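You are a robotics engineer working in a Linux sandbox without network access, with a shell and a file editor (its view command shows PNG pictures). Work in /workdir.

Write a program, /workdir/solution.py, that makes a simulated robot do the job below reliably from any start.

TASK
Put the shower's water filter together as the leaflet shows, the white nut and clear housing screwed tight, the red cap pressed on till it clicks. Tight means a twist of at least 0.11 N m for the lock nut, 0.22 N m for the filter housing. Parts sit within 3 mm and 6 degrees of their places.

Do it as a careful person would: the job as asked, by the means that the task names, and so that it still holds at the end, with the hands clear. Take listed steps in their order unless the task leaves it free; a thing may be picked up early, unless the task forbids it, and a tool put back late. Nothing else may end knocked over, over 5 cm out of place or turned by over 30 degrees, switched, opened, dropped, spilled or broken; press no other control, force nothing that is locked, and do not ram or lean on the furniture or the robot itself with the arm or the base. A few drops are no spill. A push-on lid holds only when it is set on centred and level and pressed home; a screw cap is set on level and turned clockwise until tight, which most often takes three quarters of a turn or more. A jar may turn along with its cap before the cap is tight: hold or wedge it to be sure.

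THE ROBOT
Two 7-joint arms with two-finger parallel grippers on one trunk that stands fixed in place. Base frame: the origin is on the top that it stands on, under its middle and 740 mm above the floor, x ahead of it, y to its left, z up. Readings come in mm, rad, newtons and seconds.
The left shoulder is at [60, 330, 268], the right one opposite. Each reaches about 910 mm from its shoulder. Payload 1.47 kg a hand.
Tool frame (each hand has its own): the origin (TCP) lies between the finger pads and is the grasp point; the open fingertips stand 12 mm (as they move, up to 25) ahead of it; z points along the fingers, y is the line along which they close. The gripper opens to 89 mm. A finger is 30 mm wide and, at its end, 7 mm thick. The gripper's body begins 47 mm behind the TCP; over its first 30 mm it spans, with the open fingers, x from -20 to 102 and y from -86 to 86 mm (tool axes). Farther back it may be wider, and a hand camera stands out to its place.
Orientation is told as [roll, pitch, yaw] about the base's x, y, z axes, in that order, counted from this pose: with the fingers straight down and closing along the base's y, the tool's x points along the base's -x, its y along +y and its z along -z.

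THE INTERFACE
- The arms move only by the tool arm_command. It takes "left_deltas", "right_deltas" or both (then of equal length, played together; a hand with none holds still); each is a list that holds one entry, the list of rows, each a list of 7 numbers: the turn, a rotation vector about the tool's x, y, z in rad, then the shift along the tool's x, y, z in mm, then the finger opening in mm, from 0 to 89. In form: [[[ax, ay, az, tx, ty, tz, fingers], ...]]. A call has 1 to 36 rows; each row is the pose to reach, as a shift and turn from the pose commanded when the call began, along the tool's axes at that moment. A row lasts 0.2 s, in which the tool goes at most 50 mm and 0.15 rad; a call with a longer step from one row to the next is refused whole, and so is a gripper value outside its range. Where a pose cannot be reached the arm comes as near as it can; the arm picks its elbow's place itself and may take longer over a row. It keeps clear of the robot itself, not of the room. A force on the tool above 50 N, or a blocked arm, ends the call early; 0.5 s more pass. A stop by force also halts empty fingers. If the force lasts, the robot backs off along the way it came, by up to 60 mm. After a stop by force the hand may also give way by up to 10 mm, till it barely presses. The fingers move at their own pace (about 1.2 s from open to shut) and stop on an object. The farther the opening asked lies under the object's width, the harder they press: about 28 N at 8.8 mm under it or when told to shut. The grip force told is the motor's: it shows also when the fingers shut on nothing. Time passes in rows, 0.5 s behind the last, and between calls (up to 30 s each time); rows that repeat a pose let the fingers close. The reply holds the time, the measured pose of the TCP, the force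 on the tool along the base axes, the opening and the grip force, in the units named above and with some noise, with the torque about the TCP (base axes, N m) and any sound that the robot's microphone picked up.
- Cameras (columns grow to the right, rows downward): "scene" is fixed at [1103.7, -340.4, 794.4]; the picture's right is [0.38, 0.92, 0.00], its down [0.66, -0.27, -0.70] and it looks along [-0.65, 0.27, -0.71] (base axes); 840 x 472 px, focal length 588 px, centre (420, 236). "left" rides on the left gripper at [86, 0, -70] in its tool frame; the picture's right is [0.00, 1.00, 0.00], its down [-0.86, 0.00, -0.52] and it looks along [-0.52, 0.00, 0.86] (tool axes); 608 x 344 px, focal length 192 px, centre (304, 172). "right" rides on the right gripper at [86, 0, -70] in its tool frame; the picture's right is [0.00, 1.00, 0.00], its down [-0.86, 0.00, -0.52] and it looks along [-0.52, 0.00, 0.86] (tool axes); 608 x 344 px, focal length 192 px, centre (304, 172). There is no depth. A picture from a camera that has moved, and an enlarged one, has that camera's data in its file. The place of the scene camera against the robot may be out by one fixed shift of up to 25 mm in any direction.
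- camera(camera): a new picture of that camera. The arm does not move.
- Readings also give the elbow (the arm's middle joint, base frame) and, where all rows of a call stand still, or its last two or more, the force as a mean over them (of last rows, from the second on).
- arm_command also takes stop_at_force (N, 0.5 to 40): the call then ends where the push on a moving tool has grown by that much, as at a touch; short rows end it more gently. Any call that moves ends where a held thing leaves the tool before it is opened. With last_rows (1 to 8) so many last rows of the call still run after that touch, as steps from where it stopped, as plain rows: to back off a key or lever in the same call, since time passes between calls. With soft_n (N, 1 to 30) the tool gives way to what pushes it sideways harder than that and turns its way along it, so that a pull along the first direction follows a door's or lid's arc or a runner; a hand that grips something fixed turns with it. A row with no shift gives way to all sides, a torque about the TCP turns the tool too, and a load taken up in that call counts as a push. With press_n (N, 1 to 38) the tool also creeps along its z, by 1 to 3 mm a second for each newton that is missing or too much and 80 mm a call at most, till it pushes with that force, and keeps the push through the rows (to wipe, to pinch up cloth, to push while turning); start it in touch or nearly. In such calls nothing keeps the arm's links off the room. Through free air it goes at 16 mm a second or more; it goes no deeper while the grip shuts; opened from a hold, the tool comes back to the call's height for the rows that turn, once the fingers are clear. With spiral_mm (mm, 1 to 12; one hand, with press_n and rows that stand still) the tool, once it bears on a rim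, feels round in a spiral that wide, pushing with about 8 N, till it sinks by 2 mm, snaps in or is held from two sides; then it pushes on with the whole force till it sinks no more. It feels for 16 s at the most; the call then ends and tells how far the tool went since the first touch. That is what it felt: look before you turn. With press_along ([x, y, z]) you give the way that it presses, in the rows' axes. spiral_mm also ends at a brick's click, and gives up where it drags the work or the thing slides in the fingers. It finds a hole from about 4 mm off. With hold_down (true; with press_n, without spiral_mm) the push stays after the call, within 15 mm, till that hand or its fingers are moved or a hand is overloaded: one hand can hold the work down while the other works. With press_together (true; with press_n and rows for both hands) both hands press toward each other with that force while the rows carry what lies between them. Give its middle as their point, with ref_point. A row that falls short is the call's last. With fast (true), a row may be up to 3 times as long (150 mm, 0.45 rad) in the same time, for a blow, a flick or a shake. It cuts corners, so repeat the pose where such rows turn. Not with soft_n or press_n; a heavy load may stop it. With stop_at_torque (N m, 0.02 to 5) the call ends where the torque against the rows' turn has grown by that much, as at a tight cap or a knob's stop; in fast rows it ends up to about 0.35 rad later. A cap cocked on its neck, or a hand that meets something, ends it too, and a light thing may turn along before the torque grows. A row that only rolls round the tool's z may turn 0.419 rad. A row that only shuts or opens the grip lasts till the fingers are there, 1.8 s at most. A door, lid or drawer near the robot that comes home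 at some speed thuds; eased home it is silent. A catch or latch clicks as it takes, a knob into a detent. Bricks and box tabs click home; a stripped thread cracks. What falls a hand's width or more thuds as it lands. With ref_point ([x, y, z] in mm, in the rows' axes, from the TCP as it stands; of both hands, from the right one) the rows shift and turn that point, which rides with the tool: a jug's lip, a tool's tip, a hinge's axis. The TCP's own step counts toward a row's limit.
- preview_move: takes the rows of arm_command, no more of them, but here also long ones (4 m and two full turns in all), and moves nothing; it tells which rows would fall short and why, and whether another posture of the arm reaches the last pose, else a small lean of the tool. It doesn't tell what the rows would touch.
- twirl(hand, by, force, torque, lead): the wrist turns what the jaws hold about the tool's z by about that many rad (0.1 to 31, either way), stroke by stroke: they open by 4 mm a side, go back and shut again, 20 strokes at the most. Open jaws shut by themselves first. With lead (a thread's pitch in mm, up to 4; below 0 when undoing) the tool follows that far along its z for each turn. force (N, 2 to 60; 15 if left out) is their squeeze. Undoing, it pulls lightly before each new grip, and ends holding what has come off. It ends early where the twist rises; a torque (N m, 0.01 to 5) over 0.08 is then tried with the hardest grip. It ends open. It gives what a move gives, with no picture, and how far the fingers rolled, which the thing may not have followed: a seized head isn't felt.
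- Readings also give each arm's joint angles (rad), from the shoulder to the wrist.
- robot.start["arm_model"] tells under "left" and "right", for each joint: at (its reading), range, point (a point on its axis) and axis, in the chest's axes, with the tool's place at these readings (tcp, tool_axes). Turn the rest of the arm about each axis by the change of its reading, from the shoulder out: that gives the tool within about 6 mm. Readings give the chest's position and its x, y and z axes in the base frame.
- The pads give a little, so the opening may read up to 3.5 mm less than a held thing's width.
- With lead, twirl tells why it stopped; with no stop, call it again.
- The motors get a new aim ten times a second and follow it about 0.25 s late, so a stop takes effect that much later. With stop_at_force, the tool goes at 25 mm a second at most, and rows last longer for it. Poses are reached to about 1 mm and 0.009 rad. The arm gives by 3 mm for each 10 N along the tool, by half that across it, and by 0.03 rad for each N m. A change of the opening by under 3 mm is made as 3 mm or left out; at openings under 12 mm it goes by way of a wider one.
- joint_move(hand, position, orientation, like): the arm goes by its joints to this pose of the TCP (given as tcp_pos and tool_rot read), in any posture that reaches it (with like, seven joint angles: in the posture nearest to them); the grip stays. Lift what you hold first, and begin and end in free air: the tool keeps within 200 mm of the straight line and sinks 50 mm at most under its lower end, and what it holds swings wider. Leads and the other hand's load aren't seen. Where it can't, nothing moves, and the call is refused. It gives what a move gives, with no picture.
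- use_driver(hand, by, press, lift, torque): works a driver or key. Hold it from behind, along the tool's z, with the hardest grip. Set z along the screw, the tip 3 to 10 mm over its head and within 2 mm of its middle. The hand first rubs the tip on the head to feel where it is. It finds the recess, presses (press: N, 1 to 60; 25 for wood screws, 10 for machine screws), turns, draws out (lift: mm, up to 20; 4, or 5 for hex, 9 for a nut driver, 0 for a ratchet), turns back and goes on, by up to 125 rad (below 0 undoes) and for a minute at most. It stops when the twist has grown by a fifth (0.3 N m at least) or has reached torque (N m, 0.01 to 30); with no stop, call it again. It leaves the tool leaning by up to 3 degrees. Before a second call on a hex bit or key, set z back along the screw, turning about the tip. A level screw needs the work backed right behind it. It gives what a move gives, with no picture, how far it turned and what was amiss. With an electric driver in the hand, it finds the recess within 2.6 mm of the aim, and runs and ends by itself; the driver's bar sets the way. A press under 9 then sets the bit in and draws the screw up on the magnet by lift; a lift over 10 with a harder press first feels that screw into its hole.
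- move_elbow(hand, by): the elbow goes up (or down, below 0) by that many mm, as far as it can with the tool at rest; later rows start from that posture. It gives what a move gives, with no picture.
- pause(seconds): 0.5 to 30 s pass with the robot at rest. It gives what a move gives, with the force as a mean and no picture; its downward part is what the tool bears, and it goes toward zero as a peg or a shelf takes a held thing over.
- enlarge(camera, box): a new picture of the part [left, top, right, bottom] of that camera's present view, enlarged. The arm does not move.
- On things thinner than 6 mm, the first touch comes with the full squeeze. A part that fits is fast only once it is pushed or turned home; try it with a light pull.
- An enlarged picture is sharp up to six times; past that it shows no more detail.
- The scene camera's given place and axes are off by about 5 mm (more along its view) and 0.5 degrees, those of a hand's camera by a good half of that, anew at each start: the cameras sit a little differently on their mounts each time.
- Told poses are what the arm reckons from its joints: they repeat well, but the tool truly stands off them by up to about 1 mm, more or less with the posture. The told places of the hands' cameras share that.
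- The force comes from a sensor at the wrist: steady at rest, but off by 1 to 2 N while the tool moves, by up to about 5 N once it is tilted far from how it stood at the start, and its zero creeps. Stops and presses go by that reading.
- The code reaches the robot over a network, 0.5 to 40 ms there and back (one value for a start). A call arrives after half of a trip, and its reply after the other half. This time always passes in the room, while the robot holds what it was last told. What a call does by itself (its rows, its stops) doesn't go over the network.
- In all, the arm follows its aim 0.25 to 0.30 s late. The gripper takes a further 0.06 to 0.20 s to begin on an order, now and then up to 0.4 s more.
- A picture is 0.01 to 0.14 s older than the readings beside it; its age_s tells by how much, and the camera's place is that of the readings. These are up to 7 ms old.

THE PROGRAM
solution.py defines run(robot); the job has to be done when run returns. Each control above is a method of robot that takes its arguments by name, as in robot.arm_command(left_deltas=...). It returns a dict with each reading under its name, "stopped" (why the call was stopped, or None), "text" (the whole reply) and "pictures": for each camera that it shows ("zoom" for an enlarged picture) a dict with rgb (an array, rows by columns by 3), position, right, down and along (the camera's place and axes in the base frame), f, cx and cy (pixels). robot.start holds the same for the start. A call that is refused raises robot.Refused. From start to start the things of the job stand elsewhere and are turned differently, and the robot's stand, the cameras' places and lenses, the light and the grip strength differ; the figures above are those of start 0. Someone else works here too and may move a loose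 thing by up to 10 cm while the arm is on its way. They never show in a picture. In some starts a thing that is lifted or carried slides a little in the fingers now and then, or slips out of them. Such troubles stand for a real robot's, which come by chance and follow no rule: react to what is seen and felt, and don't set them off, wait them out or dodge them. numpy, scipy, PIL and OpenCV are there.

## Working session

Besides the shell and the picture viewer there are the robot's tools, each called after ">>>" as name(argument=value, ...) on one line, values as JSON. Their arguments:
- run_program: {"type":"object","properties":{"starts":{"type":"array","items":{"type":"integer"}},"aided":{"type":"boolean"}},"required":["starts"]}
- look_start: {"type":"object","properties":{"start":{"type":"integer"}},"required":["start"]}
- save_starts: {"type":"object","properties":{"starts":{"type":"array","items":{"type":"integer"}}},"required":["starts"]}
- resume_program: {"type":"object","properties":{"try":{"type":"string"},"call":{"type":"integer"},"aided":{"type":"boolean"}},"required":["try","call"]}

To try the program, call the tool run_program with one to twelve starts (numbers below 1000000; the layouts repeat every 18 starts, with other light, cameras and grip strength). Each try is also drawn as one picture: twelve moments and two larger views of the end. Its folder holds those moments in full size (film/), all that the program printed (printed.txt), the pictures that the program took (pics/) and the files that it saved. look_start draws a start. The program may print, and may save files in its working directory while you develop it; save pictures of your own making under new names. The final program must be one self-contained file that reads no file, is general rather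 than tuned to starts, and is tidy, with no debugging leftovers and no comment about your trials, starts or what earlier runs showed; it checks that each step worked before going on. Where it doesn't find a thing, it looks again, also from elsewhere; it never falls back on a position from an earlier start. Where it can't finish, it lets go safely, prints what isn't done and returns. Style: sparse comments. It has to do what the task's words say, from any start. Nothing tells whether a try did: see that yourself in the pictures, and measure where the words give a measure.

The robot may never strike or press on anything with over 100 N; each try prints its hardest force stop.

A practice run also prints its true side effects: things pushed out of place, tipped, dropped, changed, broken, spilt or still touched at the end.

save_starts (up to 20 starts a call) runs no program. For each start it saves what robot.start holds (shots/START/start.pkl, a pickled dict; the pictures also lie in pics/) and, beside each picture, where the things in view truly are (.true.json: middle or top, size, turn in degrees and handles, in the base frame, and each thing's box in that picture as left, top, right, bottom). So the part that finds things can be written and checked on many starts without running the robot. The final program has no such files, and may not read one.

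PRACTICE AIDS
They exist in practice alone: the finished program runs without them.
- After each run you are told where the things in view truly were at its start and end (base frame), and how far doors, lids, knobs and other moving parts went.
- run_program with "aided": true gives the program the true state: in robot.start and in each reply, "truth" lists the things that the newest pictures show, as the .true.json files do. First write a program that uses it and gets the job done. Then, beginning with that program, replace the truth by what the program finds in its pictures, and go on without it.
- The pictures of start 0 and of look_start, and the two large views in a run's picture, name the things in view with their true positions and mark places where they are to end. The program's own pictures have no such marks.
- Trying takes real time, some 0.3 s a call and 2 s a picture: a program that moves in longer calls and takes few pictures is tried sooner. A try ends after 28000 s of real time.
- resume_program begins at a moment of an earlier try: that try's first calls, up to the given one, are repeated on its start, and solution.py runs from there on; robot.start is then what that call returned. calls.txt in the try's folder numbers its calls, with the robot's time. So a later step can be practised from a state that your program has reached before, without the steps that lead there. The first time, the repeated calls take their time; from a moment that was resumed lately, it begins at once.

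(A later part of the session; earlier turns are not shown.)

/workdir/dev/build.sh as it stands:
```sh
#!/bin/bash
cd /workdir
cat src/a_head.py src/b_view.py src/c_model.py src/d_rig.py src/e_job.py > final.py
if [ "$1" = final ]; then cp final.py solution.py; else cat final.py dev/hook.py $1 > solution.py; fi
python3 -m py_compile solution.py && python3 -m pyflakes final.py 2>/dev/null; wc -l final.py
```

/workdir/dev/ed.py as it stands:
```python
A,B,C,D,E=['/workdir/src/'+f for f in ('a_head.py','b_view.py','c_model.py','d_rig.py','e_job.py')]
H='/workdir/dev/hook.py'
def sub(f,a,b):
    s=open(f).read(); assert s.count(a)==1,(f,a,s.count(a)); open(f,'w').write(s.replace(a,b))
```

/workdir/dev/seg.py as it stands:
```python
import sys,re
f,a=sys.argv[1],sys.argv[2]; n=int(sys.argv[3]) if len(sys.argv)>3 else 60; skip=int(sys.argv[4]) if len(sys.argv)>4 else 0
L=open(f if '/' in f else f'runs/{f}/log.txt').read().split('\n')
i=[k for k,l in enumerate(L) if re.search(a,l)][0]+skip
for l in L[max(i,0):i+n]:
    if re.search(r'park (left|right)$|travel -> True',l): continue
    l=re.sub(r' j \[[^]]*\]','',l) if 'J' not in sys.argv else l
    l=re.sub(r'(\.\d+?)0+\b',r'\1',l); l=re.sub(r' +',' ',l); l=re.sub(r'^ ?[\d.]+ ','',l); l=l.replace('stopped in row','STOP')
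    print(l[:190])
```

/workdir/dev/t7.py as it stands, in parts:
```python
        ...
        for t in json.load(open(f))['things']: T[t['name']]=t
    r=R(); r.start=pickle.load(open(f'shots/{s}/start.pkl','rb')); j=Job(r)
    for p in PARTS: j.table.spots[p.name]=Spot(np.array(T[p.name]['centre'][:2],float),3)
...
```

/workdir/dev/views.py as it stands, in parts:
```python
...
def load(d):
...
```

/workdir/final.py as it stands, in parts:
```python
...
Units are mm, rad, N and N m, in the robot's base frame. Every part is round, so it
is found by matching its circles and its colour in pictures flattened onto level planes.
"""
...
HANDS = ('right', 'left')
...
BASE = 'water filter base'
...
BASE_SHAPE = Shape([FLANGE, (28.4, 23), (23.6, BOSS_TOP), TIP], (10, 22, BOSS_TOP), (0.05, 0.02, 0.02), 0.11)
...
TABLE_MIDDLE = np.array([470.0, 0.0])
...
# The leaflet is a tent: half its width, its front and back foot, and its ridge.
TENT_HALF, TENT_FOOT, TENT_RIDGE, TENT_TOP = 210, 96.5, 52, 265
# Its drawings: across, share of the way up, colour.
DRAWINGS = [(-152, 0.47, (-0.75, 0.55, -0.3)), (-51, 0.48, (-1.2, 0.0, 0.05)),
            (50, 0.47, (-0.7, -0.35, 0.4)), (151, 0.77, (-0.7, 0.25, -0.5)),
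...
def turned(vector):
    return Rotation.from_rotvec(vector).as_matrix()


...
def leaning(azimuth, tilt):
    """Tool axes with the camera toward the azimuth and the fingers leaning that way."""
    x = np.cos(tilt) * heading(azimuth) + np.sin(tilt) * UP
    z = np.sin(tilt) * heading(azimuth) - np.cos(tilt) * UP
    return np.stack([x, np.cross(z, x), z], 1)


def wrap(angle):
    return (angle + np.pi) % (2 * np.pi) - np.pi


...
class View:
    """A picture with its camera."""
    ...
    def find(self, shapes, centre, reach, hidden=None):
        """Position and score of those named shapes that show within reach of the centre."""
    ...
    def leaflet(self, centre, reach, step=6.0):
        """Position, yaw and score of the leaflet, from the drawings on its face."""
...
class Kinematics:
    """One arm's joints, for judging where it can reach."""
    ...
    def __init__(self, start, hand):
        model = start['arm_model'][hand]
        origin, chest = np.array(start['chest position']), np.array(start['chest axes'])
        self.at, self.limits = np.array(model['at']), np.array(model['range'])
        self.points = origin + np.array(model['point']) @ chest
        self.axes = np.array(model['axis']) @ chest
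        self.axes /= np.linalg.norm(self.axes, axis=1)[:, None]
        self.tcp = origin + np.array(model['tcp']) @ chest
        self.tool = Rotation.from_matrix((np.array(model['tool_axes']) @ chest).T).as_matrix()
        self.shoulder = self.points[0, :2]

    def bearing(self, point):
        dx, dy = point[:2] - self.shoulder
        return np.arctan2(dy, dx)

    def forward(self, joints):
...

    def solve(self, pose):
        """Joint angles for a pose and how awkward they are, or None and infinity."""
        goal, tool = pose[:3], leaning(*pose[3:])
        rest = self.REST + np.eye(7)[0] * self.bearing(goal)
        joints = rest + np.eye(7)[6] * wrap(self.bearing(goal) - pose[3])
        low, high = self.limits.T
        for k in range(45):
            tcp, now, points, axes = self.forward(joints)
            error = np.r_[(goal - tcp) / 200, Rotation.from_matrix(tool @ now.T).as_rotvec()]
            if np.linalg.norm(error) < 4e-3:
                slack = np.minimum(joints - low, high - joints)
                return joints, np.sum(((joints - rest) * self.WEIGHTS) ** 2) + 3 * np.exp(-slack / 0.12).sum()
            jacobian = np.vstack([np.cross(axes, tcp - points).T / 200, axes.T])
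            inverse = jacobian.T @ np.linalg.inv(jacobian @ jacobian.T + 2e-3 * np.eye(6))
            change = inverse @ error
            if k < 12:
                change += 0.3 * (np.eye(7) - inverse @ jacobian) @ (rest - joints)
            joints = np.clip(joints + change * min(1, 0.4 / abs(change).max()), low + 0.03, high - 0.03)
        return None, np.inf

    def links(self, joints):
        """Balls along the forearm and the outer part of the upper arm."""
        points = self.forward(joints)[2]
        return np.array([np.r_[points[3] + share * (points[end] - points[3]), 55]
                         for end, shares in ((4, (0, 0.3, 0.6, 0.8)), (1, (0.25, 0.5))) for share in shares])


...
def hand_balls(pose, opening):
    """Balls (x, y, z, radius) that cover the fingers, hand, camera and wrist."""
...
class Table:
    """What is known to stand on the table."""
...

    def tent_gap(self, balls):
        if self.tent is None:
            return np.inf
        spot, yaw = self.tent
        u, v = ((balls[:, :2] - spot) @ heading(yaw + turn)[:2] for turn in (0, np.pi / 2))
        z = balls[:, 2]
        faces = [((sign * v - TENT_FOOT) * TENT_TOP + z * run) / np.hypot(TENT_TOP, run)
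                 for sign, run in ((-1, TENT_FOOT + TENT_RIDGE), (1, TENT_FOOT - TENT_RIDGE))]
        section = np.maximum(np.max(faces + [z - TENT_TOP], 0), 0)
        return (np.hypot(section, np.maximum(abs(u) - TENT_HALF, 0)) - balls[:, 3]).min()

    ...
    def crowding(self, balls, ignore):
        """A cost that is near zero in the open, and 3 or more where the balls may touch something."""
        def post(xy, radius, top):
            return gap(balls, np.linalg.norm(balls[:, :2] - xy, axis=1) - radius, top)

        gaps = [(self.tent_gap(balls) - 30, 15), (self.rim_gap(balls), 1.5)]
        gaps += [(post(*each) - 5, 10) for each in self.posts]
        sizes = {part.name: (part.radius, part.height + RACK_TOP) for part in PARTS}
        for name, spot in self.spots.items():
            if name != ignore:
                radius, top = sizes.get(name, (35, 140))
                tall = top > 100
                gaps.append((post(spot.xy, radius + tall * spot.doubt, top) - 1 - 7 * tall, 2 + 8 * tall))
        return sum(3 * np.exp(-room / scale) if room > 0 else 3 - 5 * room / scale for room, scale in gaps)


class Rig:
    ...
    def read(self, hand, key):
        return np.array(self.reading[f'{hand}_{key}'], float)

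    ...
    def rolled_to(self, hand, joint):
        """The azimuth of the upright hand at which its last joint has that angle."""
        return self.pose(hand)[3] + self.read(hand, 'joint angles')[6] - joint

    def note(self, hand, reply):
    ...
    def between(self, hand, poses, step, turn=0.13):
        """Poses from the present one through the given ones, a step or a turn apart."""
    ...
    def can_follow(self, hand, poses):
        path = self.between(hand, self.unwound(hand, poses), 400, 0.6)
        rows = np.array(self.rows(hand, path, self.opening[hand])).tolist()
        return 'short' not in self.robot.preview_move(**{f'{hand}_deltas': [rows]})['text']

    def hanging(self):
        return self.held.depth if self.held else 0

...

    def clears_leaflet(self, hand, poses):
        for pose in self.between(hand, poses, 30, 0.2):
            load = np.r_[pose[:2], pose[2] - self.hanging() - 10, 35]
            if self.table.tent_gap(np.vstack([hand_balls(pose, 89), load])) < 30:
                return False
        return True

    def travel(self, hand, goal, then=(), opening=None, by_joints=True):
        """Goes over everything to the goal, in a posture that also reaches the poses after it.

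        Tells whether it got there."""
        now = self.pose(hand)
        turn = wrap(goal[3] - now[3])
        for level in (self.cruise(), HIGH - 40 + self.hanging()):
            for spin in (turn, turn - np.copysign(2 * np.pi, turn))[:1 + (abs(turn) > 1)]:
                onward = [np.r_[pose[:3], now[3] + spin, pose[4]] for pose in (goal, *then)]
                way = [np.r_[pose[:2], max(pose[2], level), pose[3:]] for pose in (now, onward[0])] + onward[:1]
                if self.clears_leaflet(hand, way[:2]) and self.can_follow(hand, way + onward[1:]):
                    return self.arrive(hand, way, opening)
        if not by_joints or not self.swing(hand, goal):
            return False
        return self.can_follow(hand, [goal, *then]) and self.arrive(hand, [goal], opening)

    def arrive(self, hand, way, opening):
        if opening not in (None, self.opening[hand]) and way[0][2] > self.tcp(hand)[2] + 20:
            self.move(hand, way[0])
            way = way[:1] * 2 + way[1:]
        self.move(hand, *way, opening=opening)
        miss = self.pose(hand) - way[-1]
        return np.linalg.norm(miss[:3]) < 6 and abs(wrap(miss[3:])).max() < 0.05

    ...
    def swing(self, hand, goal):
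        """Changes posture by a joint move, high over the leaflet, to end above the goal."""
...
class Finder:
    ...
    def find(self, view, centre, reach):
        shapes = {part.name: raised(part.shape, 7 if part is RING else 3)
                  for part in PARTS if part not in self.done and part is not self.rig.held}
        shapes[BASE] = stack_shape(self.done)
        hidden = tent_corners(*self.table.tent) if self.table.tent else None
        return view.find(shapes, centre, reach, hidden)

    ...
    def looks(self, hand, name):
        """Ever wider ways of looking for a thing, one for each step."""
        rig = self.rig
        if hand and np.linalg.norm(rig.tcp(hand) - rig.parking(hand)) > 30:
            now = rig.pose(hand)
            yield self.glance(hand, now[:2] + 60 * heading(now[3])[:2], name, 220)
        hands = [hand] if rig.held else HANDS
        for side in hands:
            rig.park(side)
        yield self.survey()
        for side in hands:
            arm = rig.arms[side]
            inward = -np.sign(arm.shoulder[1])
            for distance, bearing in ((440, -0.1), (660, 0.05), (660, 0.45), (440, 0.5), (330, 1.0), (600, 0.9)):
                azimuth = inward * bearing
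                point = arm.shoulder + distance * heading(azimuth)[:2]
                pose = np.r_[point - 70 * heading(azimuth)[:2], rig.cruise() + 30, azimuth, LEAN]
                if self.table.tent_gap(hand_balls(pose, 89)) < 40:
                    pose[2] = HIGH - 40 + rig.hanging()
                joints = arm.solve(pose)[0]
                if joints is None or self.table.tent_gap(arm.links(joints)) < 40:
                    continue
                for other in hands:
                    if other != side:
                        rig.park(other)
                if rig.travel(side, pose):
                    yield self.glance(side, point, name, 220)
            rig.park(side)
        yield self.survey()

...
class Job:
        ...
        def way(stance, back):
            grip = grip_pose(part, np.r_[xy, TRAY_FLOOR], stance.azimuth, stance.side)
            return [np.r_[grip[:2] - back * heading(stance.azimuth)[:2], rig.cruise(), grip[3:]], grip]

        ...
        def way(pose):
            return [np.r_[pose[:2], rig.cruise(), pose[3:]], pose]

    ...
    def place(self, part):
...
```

View /workdir/runs/027_start48/film.png

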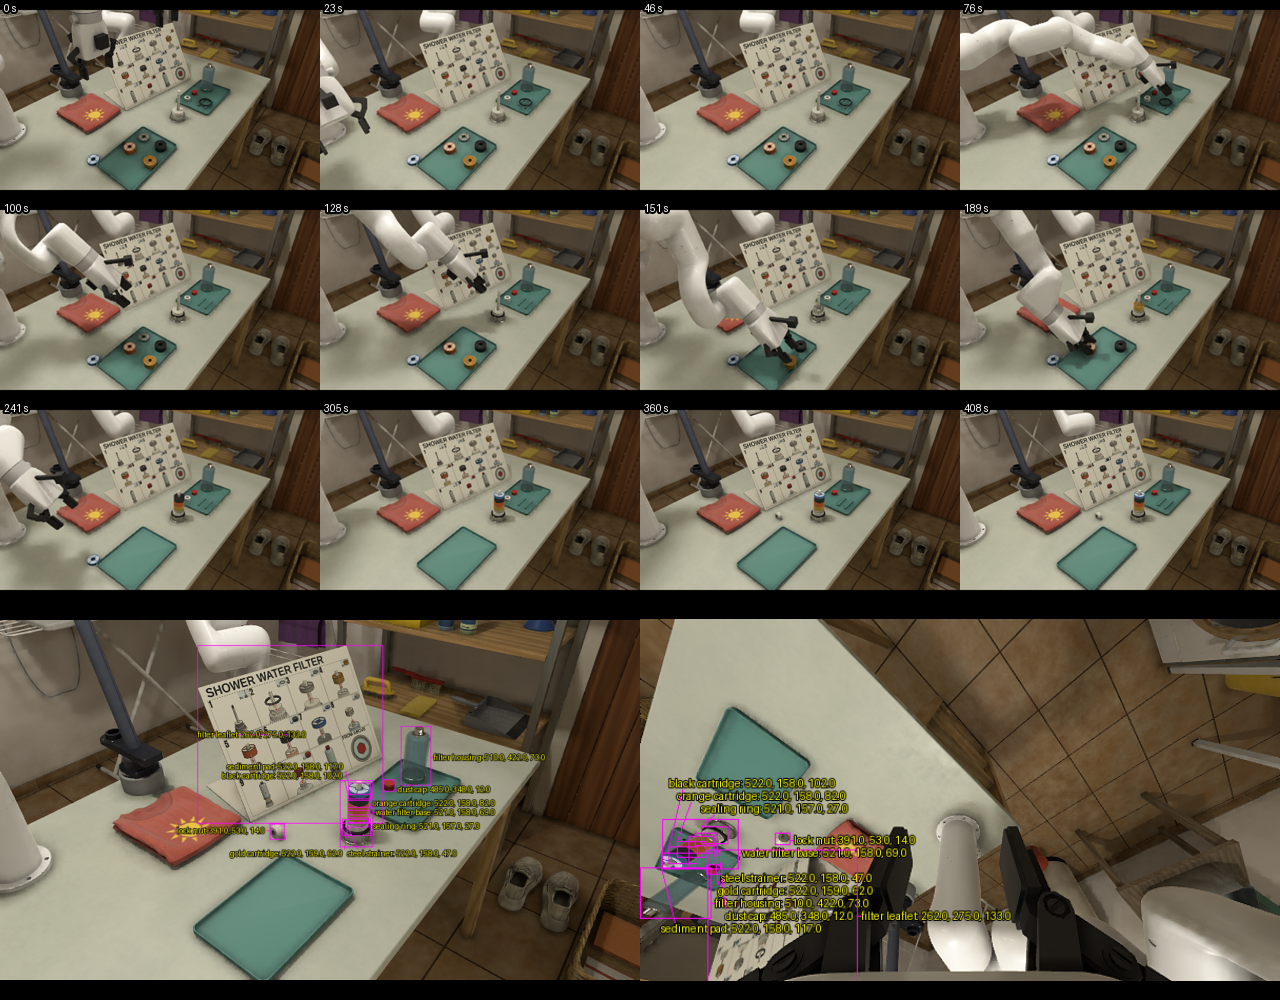

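```bash
cd /workdir && head -c 1500 runs/027_start48/calls.txt; python3 dev/seg.py 027_start48 "fit lock nut" 62 0 J | cut -c1-200
```

```text
1 4.2 s arm_command
2 4.2 s camera
3 7.4 s enlarge
4 8.3 s enlarge
5 9.1 s enlarge
6 10.0 s camera
7 13.1 s enlarge
8 14.0 s enlarge
9 15.0 s enlarge
10 16.1 s preview_move
11 16.1 s preview_move
12 22.9 s arm_command
13 22.9 s enlarge
14 24.1 s preview_move
15 26.2 s arm_command
16 26.2 s enlarge
17 27.3 s preview_move
18 29.3 s arm_command
19 29.3 s enlarge
20 30.8 s preview_move
21 32.8 s arm_command
22 32.8 s enlarge
23 34.3 s preview_move
24 36.7 s arm_command
25 36.7 s enlarge
26 37.9 s preview_move
27 40.2 s arm_command
28 40.2 s enlarge
29 41.6 s preview_move
30 45.8 s arm_command
31 45.8 s preview_move
32 45.8 s preview_move
33 51.8 s arm_command
34 51.8 s enlarge
35 53.8 s preview_move
36 56.2 s arm_command
37 56.2 s preview_move
38 60.6 s arm_command
39 60.6 s enlarge
40 61.0 s preview_move
41 61.8 s arm_command
42 61.8 s enlarge
43 62.0 s preview_move
44 63.5 s arm_command
45 63.5 s enlarge
46 63.7 s preview_move
47 65.0 s arm_command
48 65.1 s enlarge
49 65.2 s preview_move
50 65.2 s preview_move
51 65.2 s preview_move
52 67.6 s arm_command
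53 67.6 s enlarge
54 68.5 s preview_move
55 69.7 s arm_command
56 75.7 s arm_command
57 75.7 s enlarge
58 76.7 s arm_command
59 77.9 s arm_command
60 79.0 s arm_command
61 79.2 s preview_move
62 82.1 s arm_command
63 82.2 s enlarge
64 82.3 s enlarge
65 83.7 s arm_command
66 84.5 s arm_command
67 88.6 s arm_command
68 90.0 s arm_command
69 90.8 s arm_command
70 92.4 s arm_command
71 94.9 s arm_command
72 96.5 s arm_command
73 9#213 fit lock nut
#213 pick lock nut
#213 approach lock nut
#213 pickings -> [St(2.6,r,0.88,0),St(4.3,r,1.06,0),St(4.9,l,2.98,0),St(5.2,l,-3.14,0)..35]
#215 . arm r 5 [455.0,244.7,203.8] F [-0.3,-0.3,-0.6] M 0.0 w 88.8 j [1.98, 0.96, -1.28, 1.73, 1.44, 0.64, -0.73] 
#215 first_reached -> St(2.6,r,0.88,0)
#215 glance right [485.9, 283.03] lock nut
#216 . pic 52 {camera:right, box:[130,84,477,281]} 
#216 truth lock nut [485.0,285.0,12.0] [4.0,20.0] tilt 0
#216 find -> {lock nut:[[487.9, 283.03],0.597], dust cap:[[487.9, 346.03],0.42]}
#216 <- glance True
#216 pickings -> [St(2.5,r,0.88,0),St(5.0,r,1.06,0),St(6.0,r,0.71,0),St(10.5,r,1.23,0)..15]
#218 . arm r 3 [484.7,279.2,205.5] F [-0.8,-0.1,-0.7] M -0.05 w 41.9 j [1.82, 1.04, -1.24, 1.51, 1.42, 0.7, -0.64] 
#218 first_reached -> St(2.5,r,0.88,0)
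#218 <- approach St(2.5,r,0.88,0)
#219 . arm r 8 {stop_at_f:5} [488.8,280.5,85.7] F [-0.8,0.0,-0.9] M -0.06 w 41.9 j [1.74, 1.19, -1.05, 1.49, 1.68, 0.53, -0.83] 
#220 . pic 53 {camera:right, box:[250,197,355,256]} 
#220 truth lock nut [485.0,285.0,12.0] [4.0,20.0] tilt 0
#220 fit [487.9, 283.03] [[6.1,20],[14,20]] 8 -> [[487.0, 282.23],0.611]
#221 . arm r 1 [490.1,281.6,84.8] F [-0.7,-0.1,-0.6] M -0.06 w 41.9 j [1.73, 1.19, -1.04, 1.48, 1.68, 0.52, -0.84] STOP 1 (right hand): the arm was blocked (forearm on something outside); th
#222 . arm r 12 {stop_at_f:3} [493.8,281.9,81.7] F [-1.1,0.4,-1.1] M -0.09 w 41.9 j [1.71, 1.19, -1.02, 1.48, 1.7, 0.49, -0.87] STOP 7 (right hand): the arm was blocked (forearm on something
#222 !! pick Retry('the fingers met something at the lock nut')
#222 put_back
#223 . arm r 1 [494.4,282.5,83.6] F [-0.4,0.0,-0.7] M -0.04 w 54.1 j [1.71, 1.18, -1.02, 1.47, 1.7, 0.49, -0.86] 
#224 . arm r 4 [493.9,281.8,204.7] F [-0.9,-0.1,-1.0] M -0.07 w 54.1 j [1.8, 1.04, -1.21, 1.5, 1.45, 0.65, -0.68] 
#224 pick lock nut
#224 approach lock nut
#224 pickings -> [St(4.7,r,0.88,0),St(5.0,l,2.98,0),St(5.2,l,-3.14,0),St(6.1,l,2.81,0)..32]
#226 . arm r 3 [455.7,243.5,205.8] F [-0.3,0.1,-0.7] M -0.05 w 88.8 j [1.96, 0.92, -1.25, 1.73, 1.42, 0.62, -0.73] 
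#226 first_reached -> St(4.7,r,0.88,0)
#226 glance right [487.0, 282.23] lock nut
#227 . pic 54 {camera:right, box:[132,85,477,280]} 
#227 truth lock nut [485.0,285.0,12.0] [4.0,20.0] tilt 0
#227 find -> {lock nut:[[488.0, 282.23],0.589], dust cap:[[488.0, 345.23],0.412]}
#227 <- glance True
#227 pickings -> [St(4.5,r,0.88,0),St(7.3,r,1.06,0),St(7.9,r,0.71,0),St(12.8,r,1.23,0)..16]
#229 . arm r 3 [484.8,278.6,204.2] F [-0.6,0.0,-0.8] M -0.05 w 41.6 j [1.81, 1.03, -1.22, 1.51, 1.4, 0.69, -0.65] 
#229 first_reached -> St(4.5,r,0.88,0)
#229 <- approach St(4.5,r,0.88,0)
#230 . arm r 8 {stop_at_f:5} [486.3,278.9,74.4] F [-0.5,0.0,-0.7] M -0.04 w 41.6 j [1.72, 1.18, -1.0, 1.49, 1.64, 0.51, -0.83] 
#231 . pic 55 {camera:right, box:[248,192,360,256]} 
#231 truth lock nut [485.0,285.0,12.0] [4.0,20.0] tilt 0
#231 fit [488.0, 282.23] [[6.1,20],[14,20]] 8 -> [[487.0, 282.33],0.586]
#232 . arm r 1 [491.6,281.2,79.7] F [-0.8,-0.1,-0.8] M -0.06 w 41.6 j [1.72, 1.18, -1.01, 1.48, 1.67, 0.48, -0.84] STOP 1 (right hand): the arm was blocked (forearm on something outside); th
#233 . arm r 11 {stop_at_f:3} [494.0,281.8,76.2] F [-1.5,-0.5,-1.5] M -0.07 w 41.6 j [1.7, 1.18, -0.99, 1.47, 1.7, 0.46, -0.87] STOP 8 (right hand): the arm was blocked (forearm on something
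#233 !! pick Retry('the fingers met something at the lock nut')
#233 put_back
#234 . arm r 1 [493.5,281.5,76.5] F [-0.6,0.0,-0.8] M -0.06 w 53.5 j [1.7, 1.18, -0.99, 1.47, 1.7, 0.46, -0.87] 
#235 . arm r 5 [493.5,282.0,205.3] F [-0.7,-0.1,-0.9] M -0.06 w 53.5 j [1.79, 1.03, -1.18, 1.5, 1.41, 0.62, -0.65] 
#235 pick lock nut
#235 approach lock nut
#235 pickings -> [St(5.0,l,2.98,0),St(5.2,l,-3.14,0),St(6.1,l,2.81,0),St(6.6,r,0.88,0)..33]
#235 calibrate left
#235 stand_by left
```

```bash
cd /workdir && cat > dev/t14.py <<'E'
import sys,re,glob,pickle; sys.path.insert(0,'/workdir')
from final import *
s=pickle.load(open('shots/3/start.pkl','rb')); K={h[0]:Kinematics(s,h) for h in HANDS}
P=[]
for d in sorted(glob.glob('runs/02[67]*')):
    last={}
    for l in open(d+'/log.txt'):
        m=re.search(r'\. (arm|joi) (\w) (\d+).* j (\[[^]]*\])',l)
        if not m: continue
        j=np.array(eval(m.group(4))); h=m.group(2)
        if h in last and m.group(1)=='arm' and abs(j-last[h]).max()>0.15 and abs(j-last[h])[6]<2.9: P.append((h,last[h],j,int(m.group(3))))
        last[h]=j
print(len(P))
def follow(k,j,j1,W=np.ones(7),pull=0,n=12):
    t0,T0,_,_=k.forward(j); t1,T1,_,_=k.forward(j1); rv=Rotation.from_matrix(T1@T0.T).as_rotvec()
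    for s in list(np.arange(1,n+1)/n)+[1,1]:
        t,T,p,a=k.forward(j)
        e=np.r_[(t0+(t1-t0)*s-t)/200,Rotation.from_matrix(turned(rv*s)@T0@T.T).as_rotvec()]
        J=np.vstack([np.cross(a,t-p).T/200,a.T])*W
        j=j+W*(J.T@np.linalg.solve(J@J.T+1e-3*np.eye(6),e))
    return j
rng=np.random.default_rng(0); Q=[P[i] for i in rng.choice(len(P),300,replace=False)]
E=[];D=[]
for h,a,b,n in Q:
    j=follow(K[h],a,b); e=K[h].forward(j)[2][3]-K[h].forward(b)[2][3]; E.append(np.linalg.norm(e)); D.append((a[2],b[2]-j[2],n,e[2]))
print(np.percentile(E,[50,75,90,97,100])); D=np.array(D)
for lo,hi in ((-3,-1),(-1,-.5),(-.5,-.2),(-.2,.2),(.2,.5),(.5,3)):
    m=(D[:,0]>lo)&(D[:,0]<=hi); print(lo,hi,m.sum(),np.round(np.percentile(D[m,1],[10,50,90]),2) if m.any() else '')
E
python3 dev/t14.py
```

```text
1295
[  1.41013332   3.61461286  14.27043611 156.40777519 396.00607699]
-3 -1 71 [-0.01  0.    0.02]
-1 -0.5 27 [-0.19  0.    0.04]
-0.5 -0.2 26 [-0.06  0.01  0.09]
-0.2 0.2 78 [-0.03  0.    0.04]
0.2 0.5 50 [-0.03 -0.    0.01]
0.5 3 48 [-0.36 -0.01  0.01]
```

```bash
cd /workdir && cat > dev/t15.py <<'E'
import sys,re,glob,pickle; sys.path.insert(0,'/workdir')
from final import *
s=pickle.load(open('shots/3/start.pkl','rb')); K={h[0]:Kinematics(s,h) for h in HANDS}
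for d in sorted(glob.glob('runs/02[1-9]*')):
    T=Table([k.shoulder for k in K.values()]); G=[]; B=[]
    for l in open(d+'/log.txt'):
        if ' leaflet -> ' in l:
            n=list(map(float,re.findall(r'-?\d+\.?\d*',l.split('->')[1])))
            if n[3]>1: T.tent=(np.array(n[:2]),n[2])
        m=re.search(r'\. (arm|joi) (\w) (\d+).* j (\[[^]]*\])',l)
        if not m or T.tent is None: continue
        j=np.array(eval(m.group(4))); h=m.group(2); g=T.tent_gap(K[h].links(j)); G.append((round(g),h))
        if 'blocked' in l: B.append(round(g))
    if G: print(d[5:], int(d.split('start')[1])%18, np.round(T.tent[0]), round(T.tent[1],2), sorted(G)[:40:8], B)
E
python3 dev/t15.py
```

```text
021_start1 1 [734. 150.] 6.16 [(322, 'r'), (386, 'r'), (391, 'r'), (395, 'r'), (399, 'r')] []
021_start12 12 [230. 264.] 1.4 [(29, 'l'), (81, 'r'), (111, 'r'), (129, 'r'), (155, 'r')] []
021_start2 2 [254. 168.] 1.64 [(63, 'r'), (94, 'r'), (110, 'r'), (122, 'r'), (125, 'r')] []
021_start3 3 [650. 138.] 0.24 [(267, 'r'), (320, 'r'), (325, 'r'), (326, 'r'), (328, 'r')] []
025_start0 0 [674. 150.] 0.2 [(235, 'r'), (306, 'r'), (317, 'r'), (333, 'r'), (357, 'r')] []
025_start17 17 [224. 180.] 1.68 [(20, 'r'), (31, 'r'), (33, 'l'), (34, 'l'), (34, 'l')] []
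025_start4 4 [656. 132.] 0.04 [(279, 'r'), (315, 'r'), (328, 'r'), (356, 'r'), (382, 'r')] []
025_start5 5 [662. 126.] 6.04 [(295, 'r'), (373, 'r'), (399, 'r'), (417, 'r'), (418, 'r')] []
025_start6 6 [716. 162.] 6.16 [(343, 'r'), (393, 'r'), (406, 'r'), (414, 'r'), (417, 'r')] []
025_start7 7 [626.  96.] 6.28 [(257, 'r'), (295, 'r'), (304, 'r'), (306, 'r'), (308, 'r')] []
025_start8 8 [704. 132.] 0.28 [(211, 'r'), (222, 'r'), (229, 'r'), (242, 'r'), (266, 'r')] []
025_start9 9 [734. 120.] 6.16 [(258, 'r'), (318, 'r'), (322, 'r'), (336, 'r'), (357, 'r')] []
026_start10 10 [614.  96.] 0.08 [(222, 'r'), (254, 'r'), (280, 'r'), (287, 'r'), (304, 'r')] []
026_start11 11 [734. 144.] 0.24 [(254, 'r'), (305, 'r'), (313, 'r'), (326, 'r'), (328, 'r')] []
026_start13 13 [662. 156.] 6.08 [(367, 'r'), (452, 'r'), (466, 'r'), (479, 'r'), (485, 'r')] []
026_start14 14 [722. 126.] 0.28 [(273, 'r'), (299, 'r'), (314, 'r'), (316, 'r'), (322, 'r')] []
026_start15 15 [734. 162.] 6.24 [(290, 'r'), (326, 'r'), (340, 'r'), (360, 'r'), (373, 'r')] []
026_start16 16 [650. 138.] 0.12 [(205, 'r'), (292, 'r'), (312, 'r'), (340, 'r'), (343, 'r')] []
026_start37 1 [734. 138.] 6.16 [(299, 'r'), (314, 'r'), (340, 'r'), (356, 'r'), (366, 'r')] []
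026_start48 12 [236. 312.] 1.36 [(28, 'l'), (50, 'l'), (51, 'l'), (52, 'l'), (53, 'l')] []
026_start6 6 [716. 162.] 6.16 [(344, 'r'), (393, 'r'), (406, 'r'), (417, 'r'), (427, 'r')] []
026_start7 7 [626.  96.] 6.28 [(255, 'r'), (297, 'r'), (306, 'r'), (311, 'r'), (312, 'r')] []
027_start10 10 [614.  96.] 0.08 [(221, 'r'), (289, 'r'), (303, 'r'), (320, 'r'), (323, 'r')] []
027_start13 13 [662. 156.] 6.08 [(336, 'r'), (385, 'r'), (395, 'r'), (423, 'r'), (427, 'r')] []
027_start40 4 [650. 132.] 0.08 [(276, 'r'), (342, 'r'), (360, 'r'), (364, 'r'), (367, 'r')] []
027_start41 5 [662. 126.] 6.0 [(278, 'r'), (354, 'r'), (398, 'r'), (423, 'r'), (452, 'r')] []
027_start42 6 [698. 162.] 6.16 [(270, 'r'), (377, 'r'), (389, 'r'), (403, 'r'), (408, 'r')] []
027_start45 9 [698. 126.] 6.24 [(237, 'r'), (317, 'r'), (340, 'r'), (394, 'r'), (401, 'r')] []
027_start47 11 [722. 138.] 0.24 [(185, 'l'), (326, 'r'), (357, 'r'), (386, 'r'), (404, 'r')] []
027_start48 12 [236. 312.] 1.36 [(5, 'l'), (26, 'r'), (46, 'l'), (61, 'l'), (73, 'r')] [26, 29, 25, 27]
027_start56 2 [254. 174.] 1.6 [(65, 'r'), (93, 'r'), (128, 'r'), (131, 'r'), (135, 'r')] []
027_start71 17 [248. 174.] 1.64 [(31, 'r'), (43, 'l'), (57, 'l'), (61, 'l'), (67, 'l')] []
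028_start14 14 [722. 126.] 0.28 [(240, 'r'), (372, 'r'), (546, 'r')] []
028_start4 4 [656. 132.] 0.04 [(318, 'r'), (487, 'r'), (557, 'r')] []
028_start45 9 [698. 126.] 6.24 [(324, 'r'), (442, 'r'), (573, 'r')] []
028_start48 12 [236. 312.] 1.36 [(-24, 'l'), (55, 'l'), (81, 'l')] [-24]
028_start5 5 [662. 126.] 6.04 [(344, 'r'), (490, 'r'), (574, 'r')] []
028_start6 6 [716. 162.] 6.16 [(368, 'r'), (507, 'r'), (615, 'r')] []
029_start14 14 [722. 126.] 0.28 [(162, 'r'), (262, 'r'), (301, 'r'), (330, 'r'), (341, 'r')] []
029_start4 4 [656. 132.] 0.04 [(230, 'r'), (297, 'r'), (332, 'r'), (379, 'r'), (387, 'r')] []
029_start45 9 [698. 126.] 6.24 [(258, 'r'), (335, 'r'), (395, 'r'), (412, 'r'), (436, 'r')] []
029_start48 12 [254. 318.] 1.48 [(-36, 'l'), (8, 'r'), (78, 'l'), (92, 'l'), (121, 'l')] [-32, -33, -36, -35]
```

```bash
cd /workdir && ls shots | tr '\n' ' '; ls shots/2 shots/2/pics; python3 - <<'E'
import json,glob
for s in (2,12,17,3):
    f=glob.glob(f'shots/{s}/pics/*scene*.true.json')[0]; T=json.load(open(f)); T=T if isinstance(T,list) else list(T.values())[0]
    for t in T:
        if isinstance(t,dict) and ('leaflet' in t['name'] or 'base' in t['name'] or 'tray' in t['name']): print(s,t)
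E
```

```text
0 1 10 11 12 13 14 15 16 17 2 3 4 5 6 7 8 9 shots/2:
pics
start.pkl

shots/2/pics:
000_left.json
000_left.png
000_left.true.json
000_right.json
000_right.png
000_right.true.json
000_scene.json
000_scene.png
000_scene.true.jsonTraceback (most recent call last):
  File "<stdin>", line 4, in <module>
TypeError: 'float' object is not iterable
```

```bash
cd /workdir && head -c 700 shots/2/pics/000_scene.true.json; echo; python3 - <<'E'
import json,glob,pickle
from final import *
for s in range(18):
    T=json.load(open(f'shots/{s}/pics/000_scene.true.json')); T=[v for v in T.values() if isinstance(v,list) and v and isinstance(v[0],dict)][0]
    st=pickle.load(open(f'shots/{s}/start.pkl','rb')); v=View(st['pictures']['scene'])
    spot,yaw,sc=v.leaflet(TABLE_MIDDLE,420)
    t=[t for t in T if 'leaflet' in t['name']][0]; b=[t for t in T if 'base' in t['name']]
    f=v.find({BASE:BASE_SHAPE},np.array(b[0]['centre'][:2]),60) if b else {}
    print(s,np.round(spot),round(yaw,2),round(sc,2),t['centre'],t.get('turn'),t.get('size'),'err',np.round(spot-t['centre'][:2]),'base err',np.round(f[BASE][0]-b[0]['centre'][:2]) if f else None)
E
```

```text
{"time_s": 0.0, "things": [{"name": "water filter base", "centre": [460.0, -3.0, 69.0], "size": [70.0, 70.0, 137.0], "yaw": -50.0, "tilt": 0, "foot_top_z": [0.0, 137.0], "box": [449, 216, 488, 283]}, {"name": "sealing ring", "centre": [551.0, 208.0, 14.0], "size": [58.0, 57.0, 6.0], "yaw": 176.0, "tilt": 0, "foot_top_z": [11.0, 17.0], "box": [456, 367, 494, 403]}, {"name": "steel strainer", "centre": [490.0, -125.0, 9.0], "size": [43.0, 41.0, 10.0], "yaw": 180.0, "tilt": 0, "foot_top_z": [4.0, 14.0], "box": [415, 211, 438, 232]}, {"name": "gold cartridge", "centre": [570.0, -216.0, 14.0], "size": [43.0, 41.0, 20.0], "yaw":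 -9.0, "tilt": 0, "foot_top_z": [4.0, 24.0], "box": [359, 188, 382, 21
0 [674. 150.] 0.2 1.34 [680.0, 141.0, 133.0] None [420.0, 193.0, 265.0] err [-6.  9.] base err [-12.  12.]
1 [734. 150.] 6.16 1.35 [737.0, 139.0, 133.0] None [420.0, 193.0, 265.0] err [-3. 11.] base err None
2 [254. 174.] 1.6 1.3 [246.0, 164.0, 133.0] None [420.0, 193.0, 265.0] err [ 8. 10.] base err [10.  7.]
3 [650. 138.] 0.24 1.35 [650.0, 124.0, 133.0] None [420.0, 193.0, 265.0] err [ 0. 14.] base err [ 3. 11.]
4 [650. 132.] 0.08 1.32 [658.0, 125.0, 133.0] None [420.0, 193.0, 265.0] err [-8.  7.] base err [-9.  2.]
5 [662. 126.] 6.04 1.35 [671.0, 128.0, 133.0] None [420.0, 193.0, 265.0] err [-9. -2.] base err [-15. -10.]
6 [716. 162.] 6.16 1.34 [708.0, 145.0, 133.0] None [420.0, 193.0, 265.0] err [ 8. 17.] base err None
7 [626.  96.] 0.0 1.3 [626.0, 80.0, 133.0] None [420.0, 193.0, 265.0] err [ 0. 16.] base err None
8 [704. 132.] 0.28 1.28 [703.0, 127.0, 133.0] None [420.0, 193.0, 265.0] err [1. 5.] base err [-4.  1.]
9 [734. 120.] 6.16 1.32 [710.0, 125.0, 133.0] None [420.0, 193.0, 265.0] err [24. -5.] base err [14. -4.]
10 [620.  96.] 0.04 1.31 [632.0, 80.0, 133.0] None [420.0, 193.0, 265.0] err [-12.  16.] base err None
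11 [734. 144.] 0.24 1.34 [734.0, 140.0, 133.0] None [420.0, 193.0, 265.0] err [0. 4.] base err [-3.  4.]
12 [236. 276.] 1.32 1.25 [259.0, 278.0, 133.0] None [420.0, 193.0, 265.0] err [-23.  -2.] base err [-24. -14.]
13 [662. 156.] 6.08 1.34 [671.0, 143.0, 133.0] None [420.0, 193.0, 265.0] err [-9. 13.] base err [-10.  12.]Traceback (most recent call last):
  File "<stdin>", line 7, in <module>
IndexError: list index out of range
```

```bash
cd /workdir/dev && cat > /tmp/p.py <<'E'
from ed import *
sub(A,"""TENT_HALF, TENT_FOOT, TENT_RIDGE, TENT_TOP = 210, 96.5, 52, 265
""","""TENT_HALF, TENT_FOOT, TENT_RIDGE, TENT_TOP = 210, 96.5, 52, 265
TENT_DOUBT = 30
""")
sub(C,"""        self.shoulder = self.points[0, :2]
""","""        self.shoulder = self.points[0, :2]
        # One arm is the other's mirror image, so its rolling joints count the other way.
        self.sense = np.sign(self.axes[0, 2])
""")
s=open(C).read()
a=s.index("    def solve(self, pose):"); b=s.index("    def links(self, joints):")
s=s[:a]+'''    def step(self, joints, pose, rest=None):
        """Joint angles nearer to the pose, drawn toward a rest posture if given, and the error before."""
        tcp, tool, points, axes = self.forward(joints)
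        error = np.r_[(pose[:3] - tcp) / 200, Rotation.from_matrix(leaning(*pose[3:]) @ tool.T).as_rotvec()]
        jacobian = np.vstack([np.cross(axes, tcp - points).T / 200, axes.T])
        inverse = jacobian.T @ np.linalg.inv(jacobian @ jacobian.T + 2e-3 * np.eye(6))
        change = inverse @ error
        if rest is not None:
            change += 0.3 * (np.eye(7) - inverse @ jacobian) @ (rest - joints)
        low, high = self.limits.T
        change *= 0.4 / max(abs(change).max(), 0.4)
        return np.clip(joints + change, low + 0.03, high - 0.03), np.linalg.norm(error)

    def solve(self, pose):
        """Joint angles for a pose and how awkward they are, or None and infinity."""
        rest = self.REST + np.eye(7)[0] * self.sense * self.bearing(pose)
        joints = rest + np.eye(7)[6] * self.sense * wrap(self.bearing(pose) - pose[3])
        for k in range(45):
            joints, error = self.step(joints, pose, rest if k < 12 else None)
            if error < 4e-3:
                slack = abs(joints - self.limits.T).min(0)
                return joints, np.sum(((joints - rest) * self.WEIGHTS) ** 2) + 3 * np.exp(-slack / 0.12).sum()
        return None, np.inf

'''+s[b:]
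open(C,'w').write(s)
sub(C,"""    def tent_gap(self, balls):
""","""    def tent_gap(self, balls):
        \"\"\"Room to the leaflet, taken as wider and deeper by the doubt about its place.\"\"\"
""")
sub(C,"((sign * v - TENT_FOOT) * TENT_TOP","((sign * v - TENT_FOOT - TENT_DOUBT) * TENT_TOP")
sub(C,"np.maximum(abs(u) - TENT_HALF, 0)","np.maximum(abs(u) - TENT_HALF - TENT_DOUBT, 0)")
sub(C,"self.tent_gap(balls) - 30, 15","self.tent_gap(balls) - 8, 15")
sub(D,"""        \"\"\"The azimuth of the upright hand at which its last joint has that angle.\"\"\"
        return self.pose(hand)[3] + self.read(hand, 'joint angles')[6] - joint
""","""        \"\"\"The azimuth of the upright hand at which its last joint is rolled that far clockwise.\"\"\"
        return self.pose(hand)[3] + self.arms[hand].sense * self.read(hand, 'joint angles')[6] - joint
""")
sub(D,"""    def clears_leaflet(self, hand, poses):
        for pose in self.between(hand, poses, 30, 0.2):
            load = np.r_[pose[:2], pose[2] - self.hanging() - 10, 35]
            if self.table.tent_gap(np.vstack([hand_balls(pose, 89), load])) < 30:
                return False
        return True
""","""    def clears_leaflet(self, hand, poses):
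        \"\"\"Whether arm, hand and load stay clear of the leaflet, or at least come no nearer.\"\"\"
        arm, joints, gaps = self.arms[hand], self.read(hand, 'joint angles'), []
        for pose in [self.pose(hand)] + self.between(hand, poses, 25, 0.15):
            joints = arm.step(joints, pose)[0]
            load = np.r_[pose[:2], pose[2] - self.hanging() - 10, 35]
            gaps.append(self.table.tent_gap(np.vstack([arm.links(joints), hand_balls(pose, self.opening[hand]), load])))
        return min(gaps) > min(15, gaps[0] - 3)
""")
sub(D,"""                way = [np.r_[pose[:2], max(pose[2], level), pose[3:]] for pose in (now, onward[0])] + onward[:1]
                if self.clears_leaflet(hand, way[:2]) and self.can_follow(hand, way + onward[1:]):
                    return self.arrive(hand, way, opening)
        if not by_joints or not self.swing(hand, goal):
            return False
        return self.can_follow(hand, [goal, *then]) and self.arrive(hand, [goal], opening)
""","""                way = [np.r_[pose[:2], max(pose[2], level), pose[3:]] for pose in (now, onward[0])] + onward
                if self.clears_leaflet(hand, way) and self.can_follow(hand, way):
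                    return self.arrive(hand, way[:3], opening)
        return self.swing(hand, goal) and self.can_follow(hand, [goal, *then]) and self.arrive(hand, [goal], opening)
""")
sub(D,"def travel(self, hand, goal, then=(), opening=None, by_joints=True):","def travel(self, hand, goal, then=(), opening=None):")
sub(E,"if self.table.tent_gap(hand_balls(pose, 89)) < 40:","if self.table.tent_gap(hand_balls(pose, 89)) < 20:")
sub(E,"self.table.tent_gap(arm.links(joints)) < 40:","self.table.tent_gap(arm.links(joints)) < 20:")
E
python3 /tmp/p.py 2>&1 || PYTHONPATH=. python3 /tmp/p.py; cd .. && grep -n by_joints src/*; dev/build.sh; python3 dev/t15.py | grep -E " (2|12|17) \["; cat dev/t7.py
```

```text
Traceback (most recent call last):
  File "/tmp/p.py", line 1, in <module>
    from ed import *
ModuleNotFoundError: No module named 'ed'
1262 final.py
021_start12 12 [230. 264.] 1.4 [(29, 'l'), (60, 'l'), (77, 'r'), (99, 'r'), (119, 'r')] []
021_start2 2 [254. 168.] 1.64 [(37, 'r'), (68, 'r'), (82, 'r'), (95, 'r'), (101, 'r')] []
025_start17 17 [224. 180.] 1.68 [(11, 'l'), (15, 'l'), (21, 'l'), (22, 'l'), (23, 'l')] []
026_start48 12 [236. 312.] 1.36 [(28, 'l'), (42, 'l'), (43, 'l'), (45, 'l'), (47, 'l')] []
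027_start48 12 [236. 312.] 1.36 [(-6, 'r'), (5, 'l'), (44, 'l'), (46, 'l'), (55, 'r')] [-3, 0, -4, -2]
027_start56 2 [254. 174.] 1.6 [(39, 'r'), (70, 'r'), (98, 'r'), (105, 'r'), (107, 'r')] []
027_start71 17 [248. 174.] 1.64 [(5, 'r'), (43, 'l'), (51, 'l'), (59, 'l'), (61, 'l')] []
028_start48 12 [236. 312.] 1.36 [(-24, 'l'), (55, 'l'), (76, 'l')] [-24]
029_start48 12 [254. 318.] 1.48 [(-36, 'l'), (7, 'l'), (67, 'l'), (86, 'l'), (96, 'l')] [-32, -33, -36, -35]
import sys,json,glob,pickle,time; sys.path.insert(0,'/workdir')
from final import *
class R: pass
for s in map(int,sys.argv[1:]):
    T={}
    for f in glob.glob(f'shots/{s}/pics/*.true.json'):
        for t in json.load(open(f))['things']: T[t['name']]=t
    r=R(); r.start=pickle.load(open(f'shots/{s}/start.pkl','rb')); j=Job(r)
    for p in PARTS: j.table.spots[p.name]=Spot(np.array(T[p.name]['centre'][:2],float),3)
    j.table.spots[BASE]=Spot(np.array(T[BASE]['centre'][:2],float),3)
    if 'filter leaflet' in T: t=T['filter leaflet']; j.table.tent=(np.array(t['centre'][:2],float),np.radians(t['yaw']))
    for n in T:
        if 'tray' in n:
            t=T[n]; a=np.radians(t['yaw']); w,h=t['size'][:2]
            j.table.trays.append(np.array([np.array(t['centre'][:2])+u*w/2*heading(a)[:2]+v*h/2*heading(a+np.pi/2)[:2] for u,v in((-1,-1),(1,-1),(1,1),(-1,1))]))
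    out=[]; t0=time.time()
    for p in PARTS:
        P=j.pickings(p,HANDS); b=P[0]; xy=j.table.spots[p.name].xy
        pose=np.r_[np.r_[xy,11 if p is RING else j.table.floor(xy)]+grip_offset(p,b.azimuth,b.side),b.azimuth,LEAN]
        cr=j.table.crowding(hand_balls(pose,p.opening),p.name)
        pl=min((x for x in j.placings(p,b.hand,[b.side])),key=lambda x:x.cost+0.4*abs(wrap(x.azimuth-b.azimuth)))
        out.append(f'{p.name[:4]} {b.hand[0]} {b.azimuth:.1f}>{pl.azimuth:.1f} c{b.cost:.1f}/{cr:.1f}')
        j.hand=b.hand; del j.table.spots[p.name]
    print(s,' | '.join(out),round(time.time()-t0))
```

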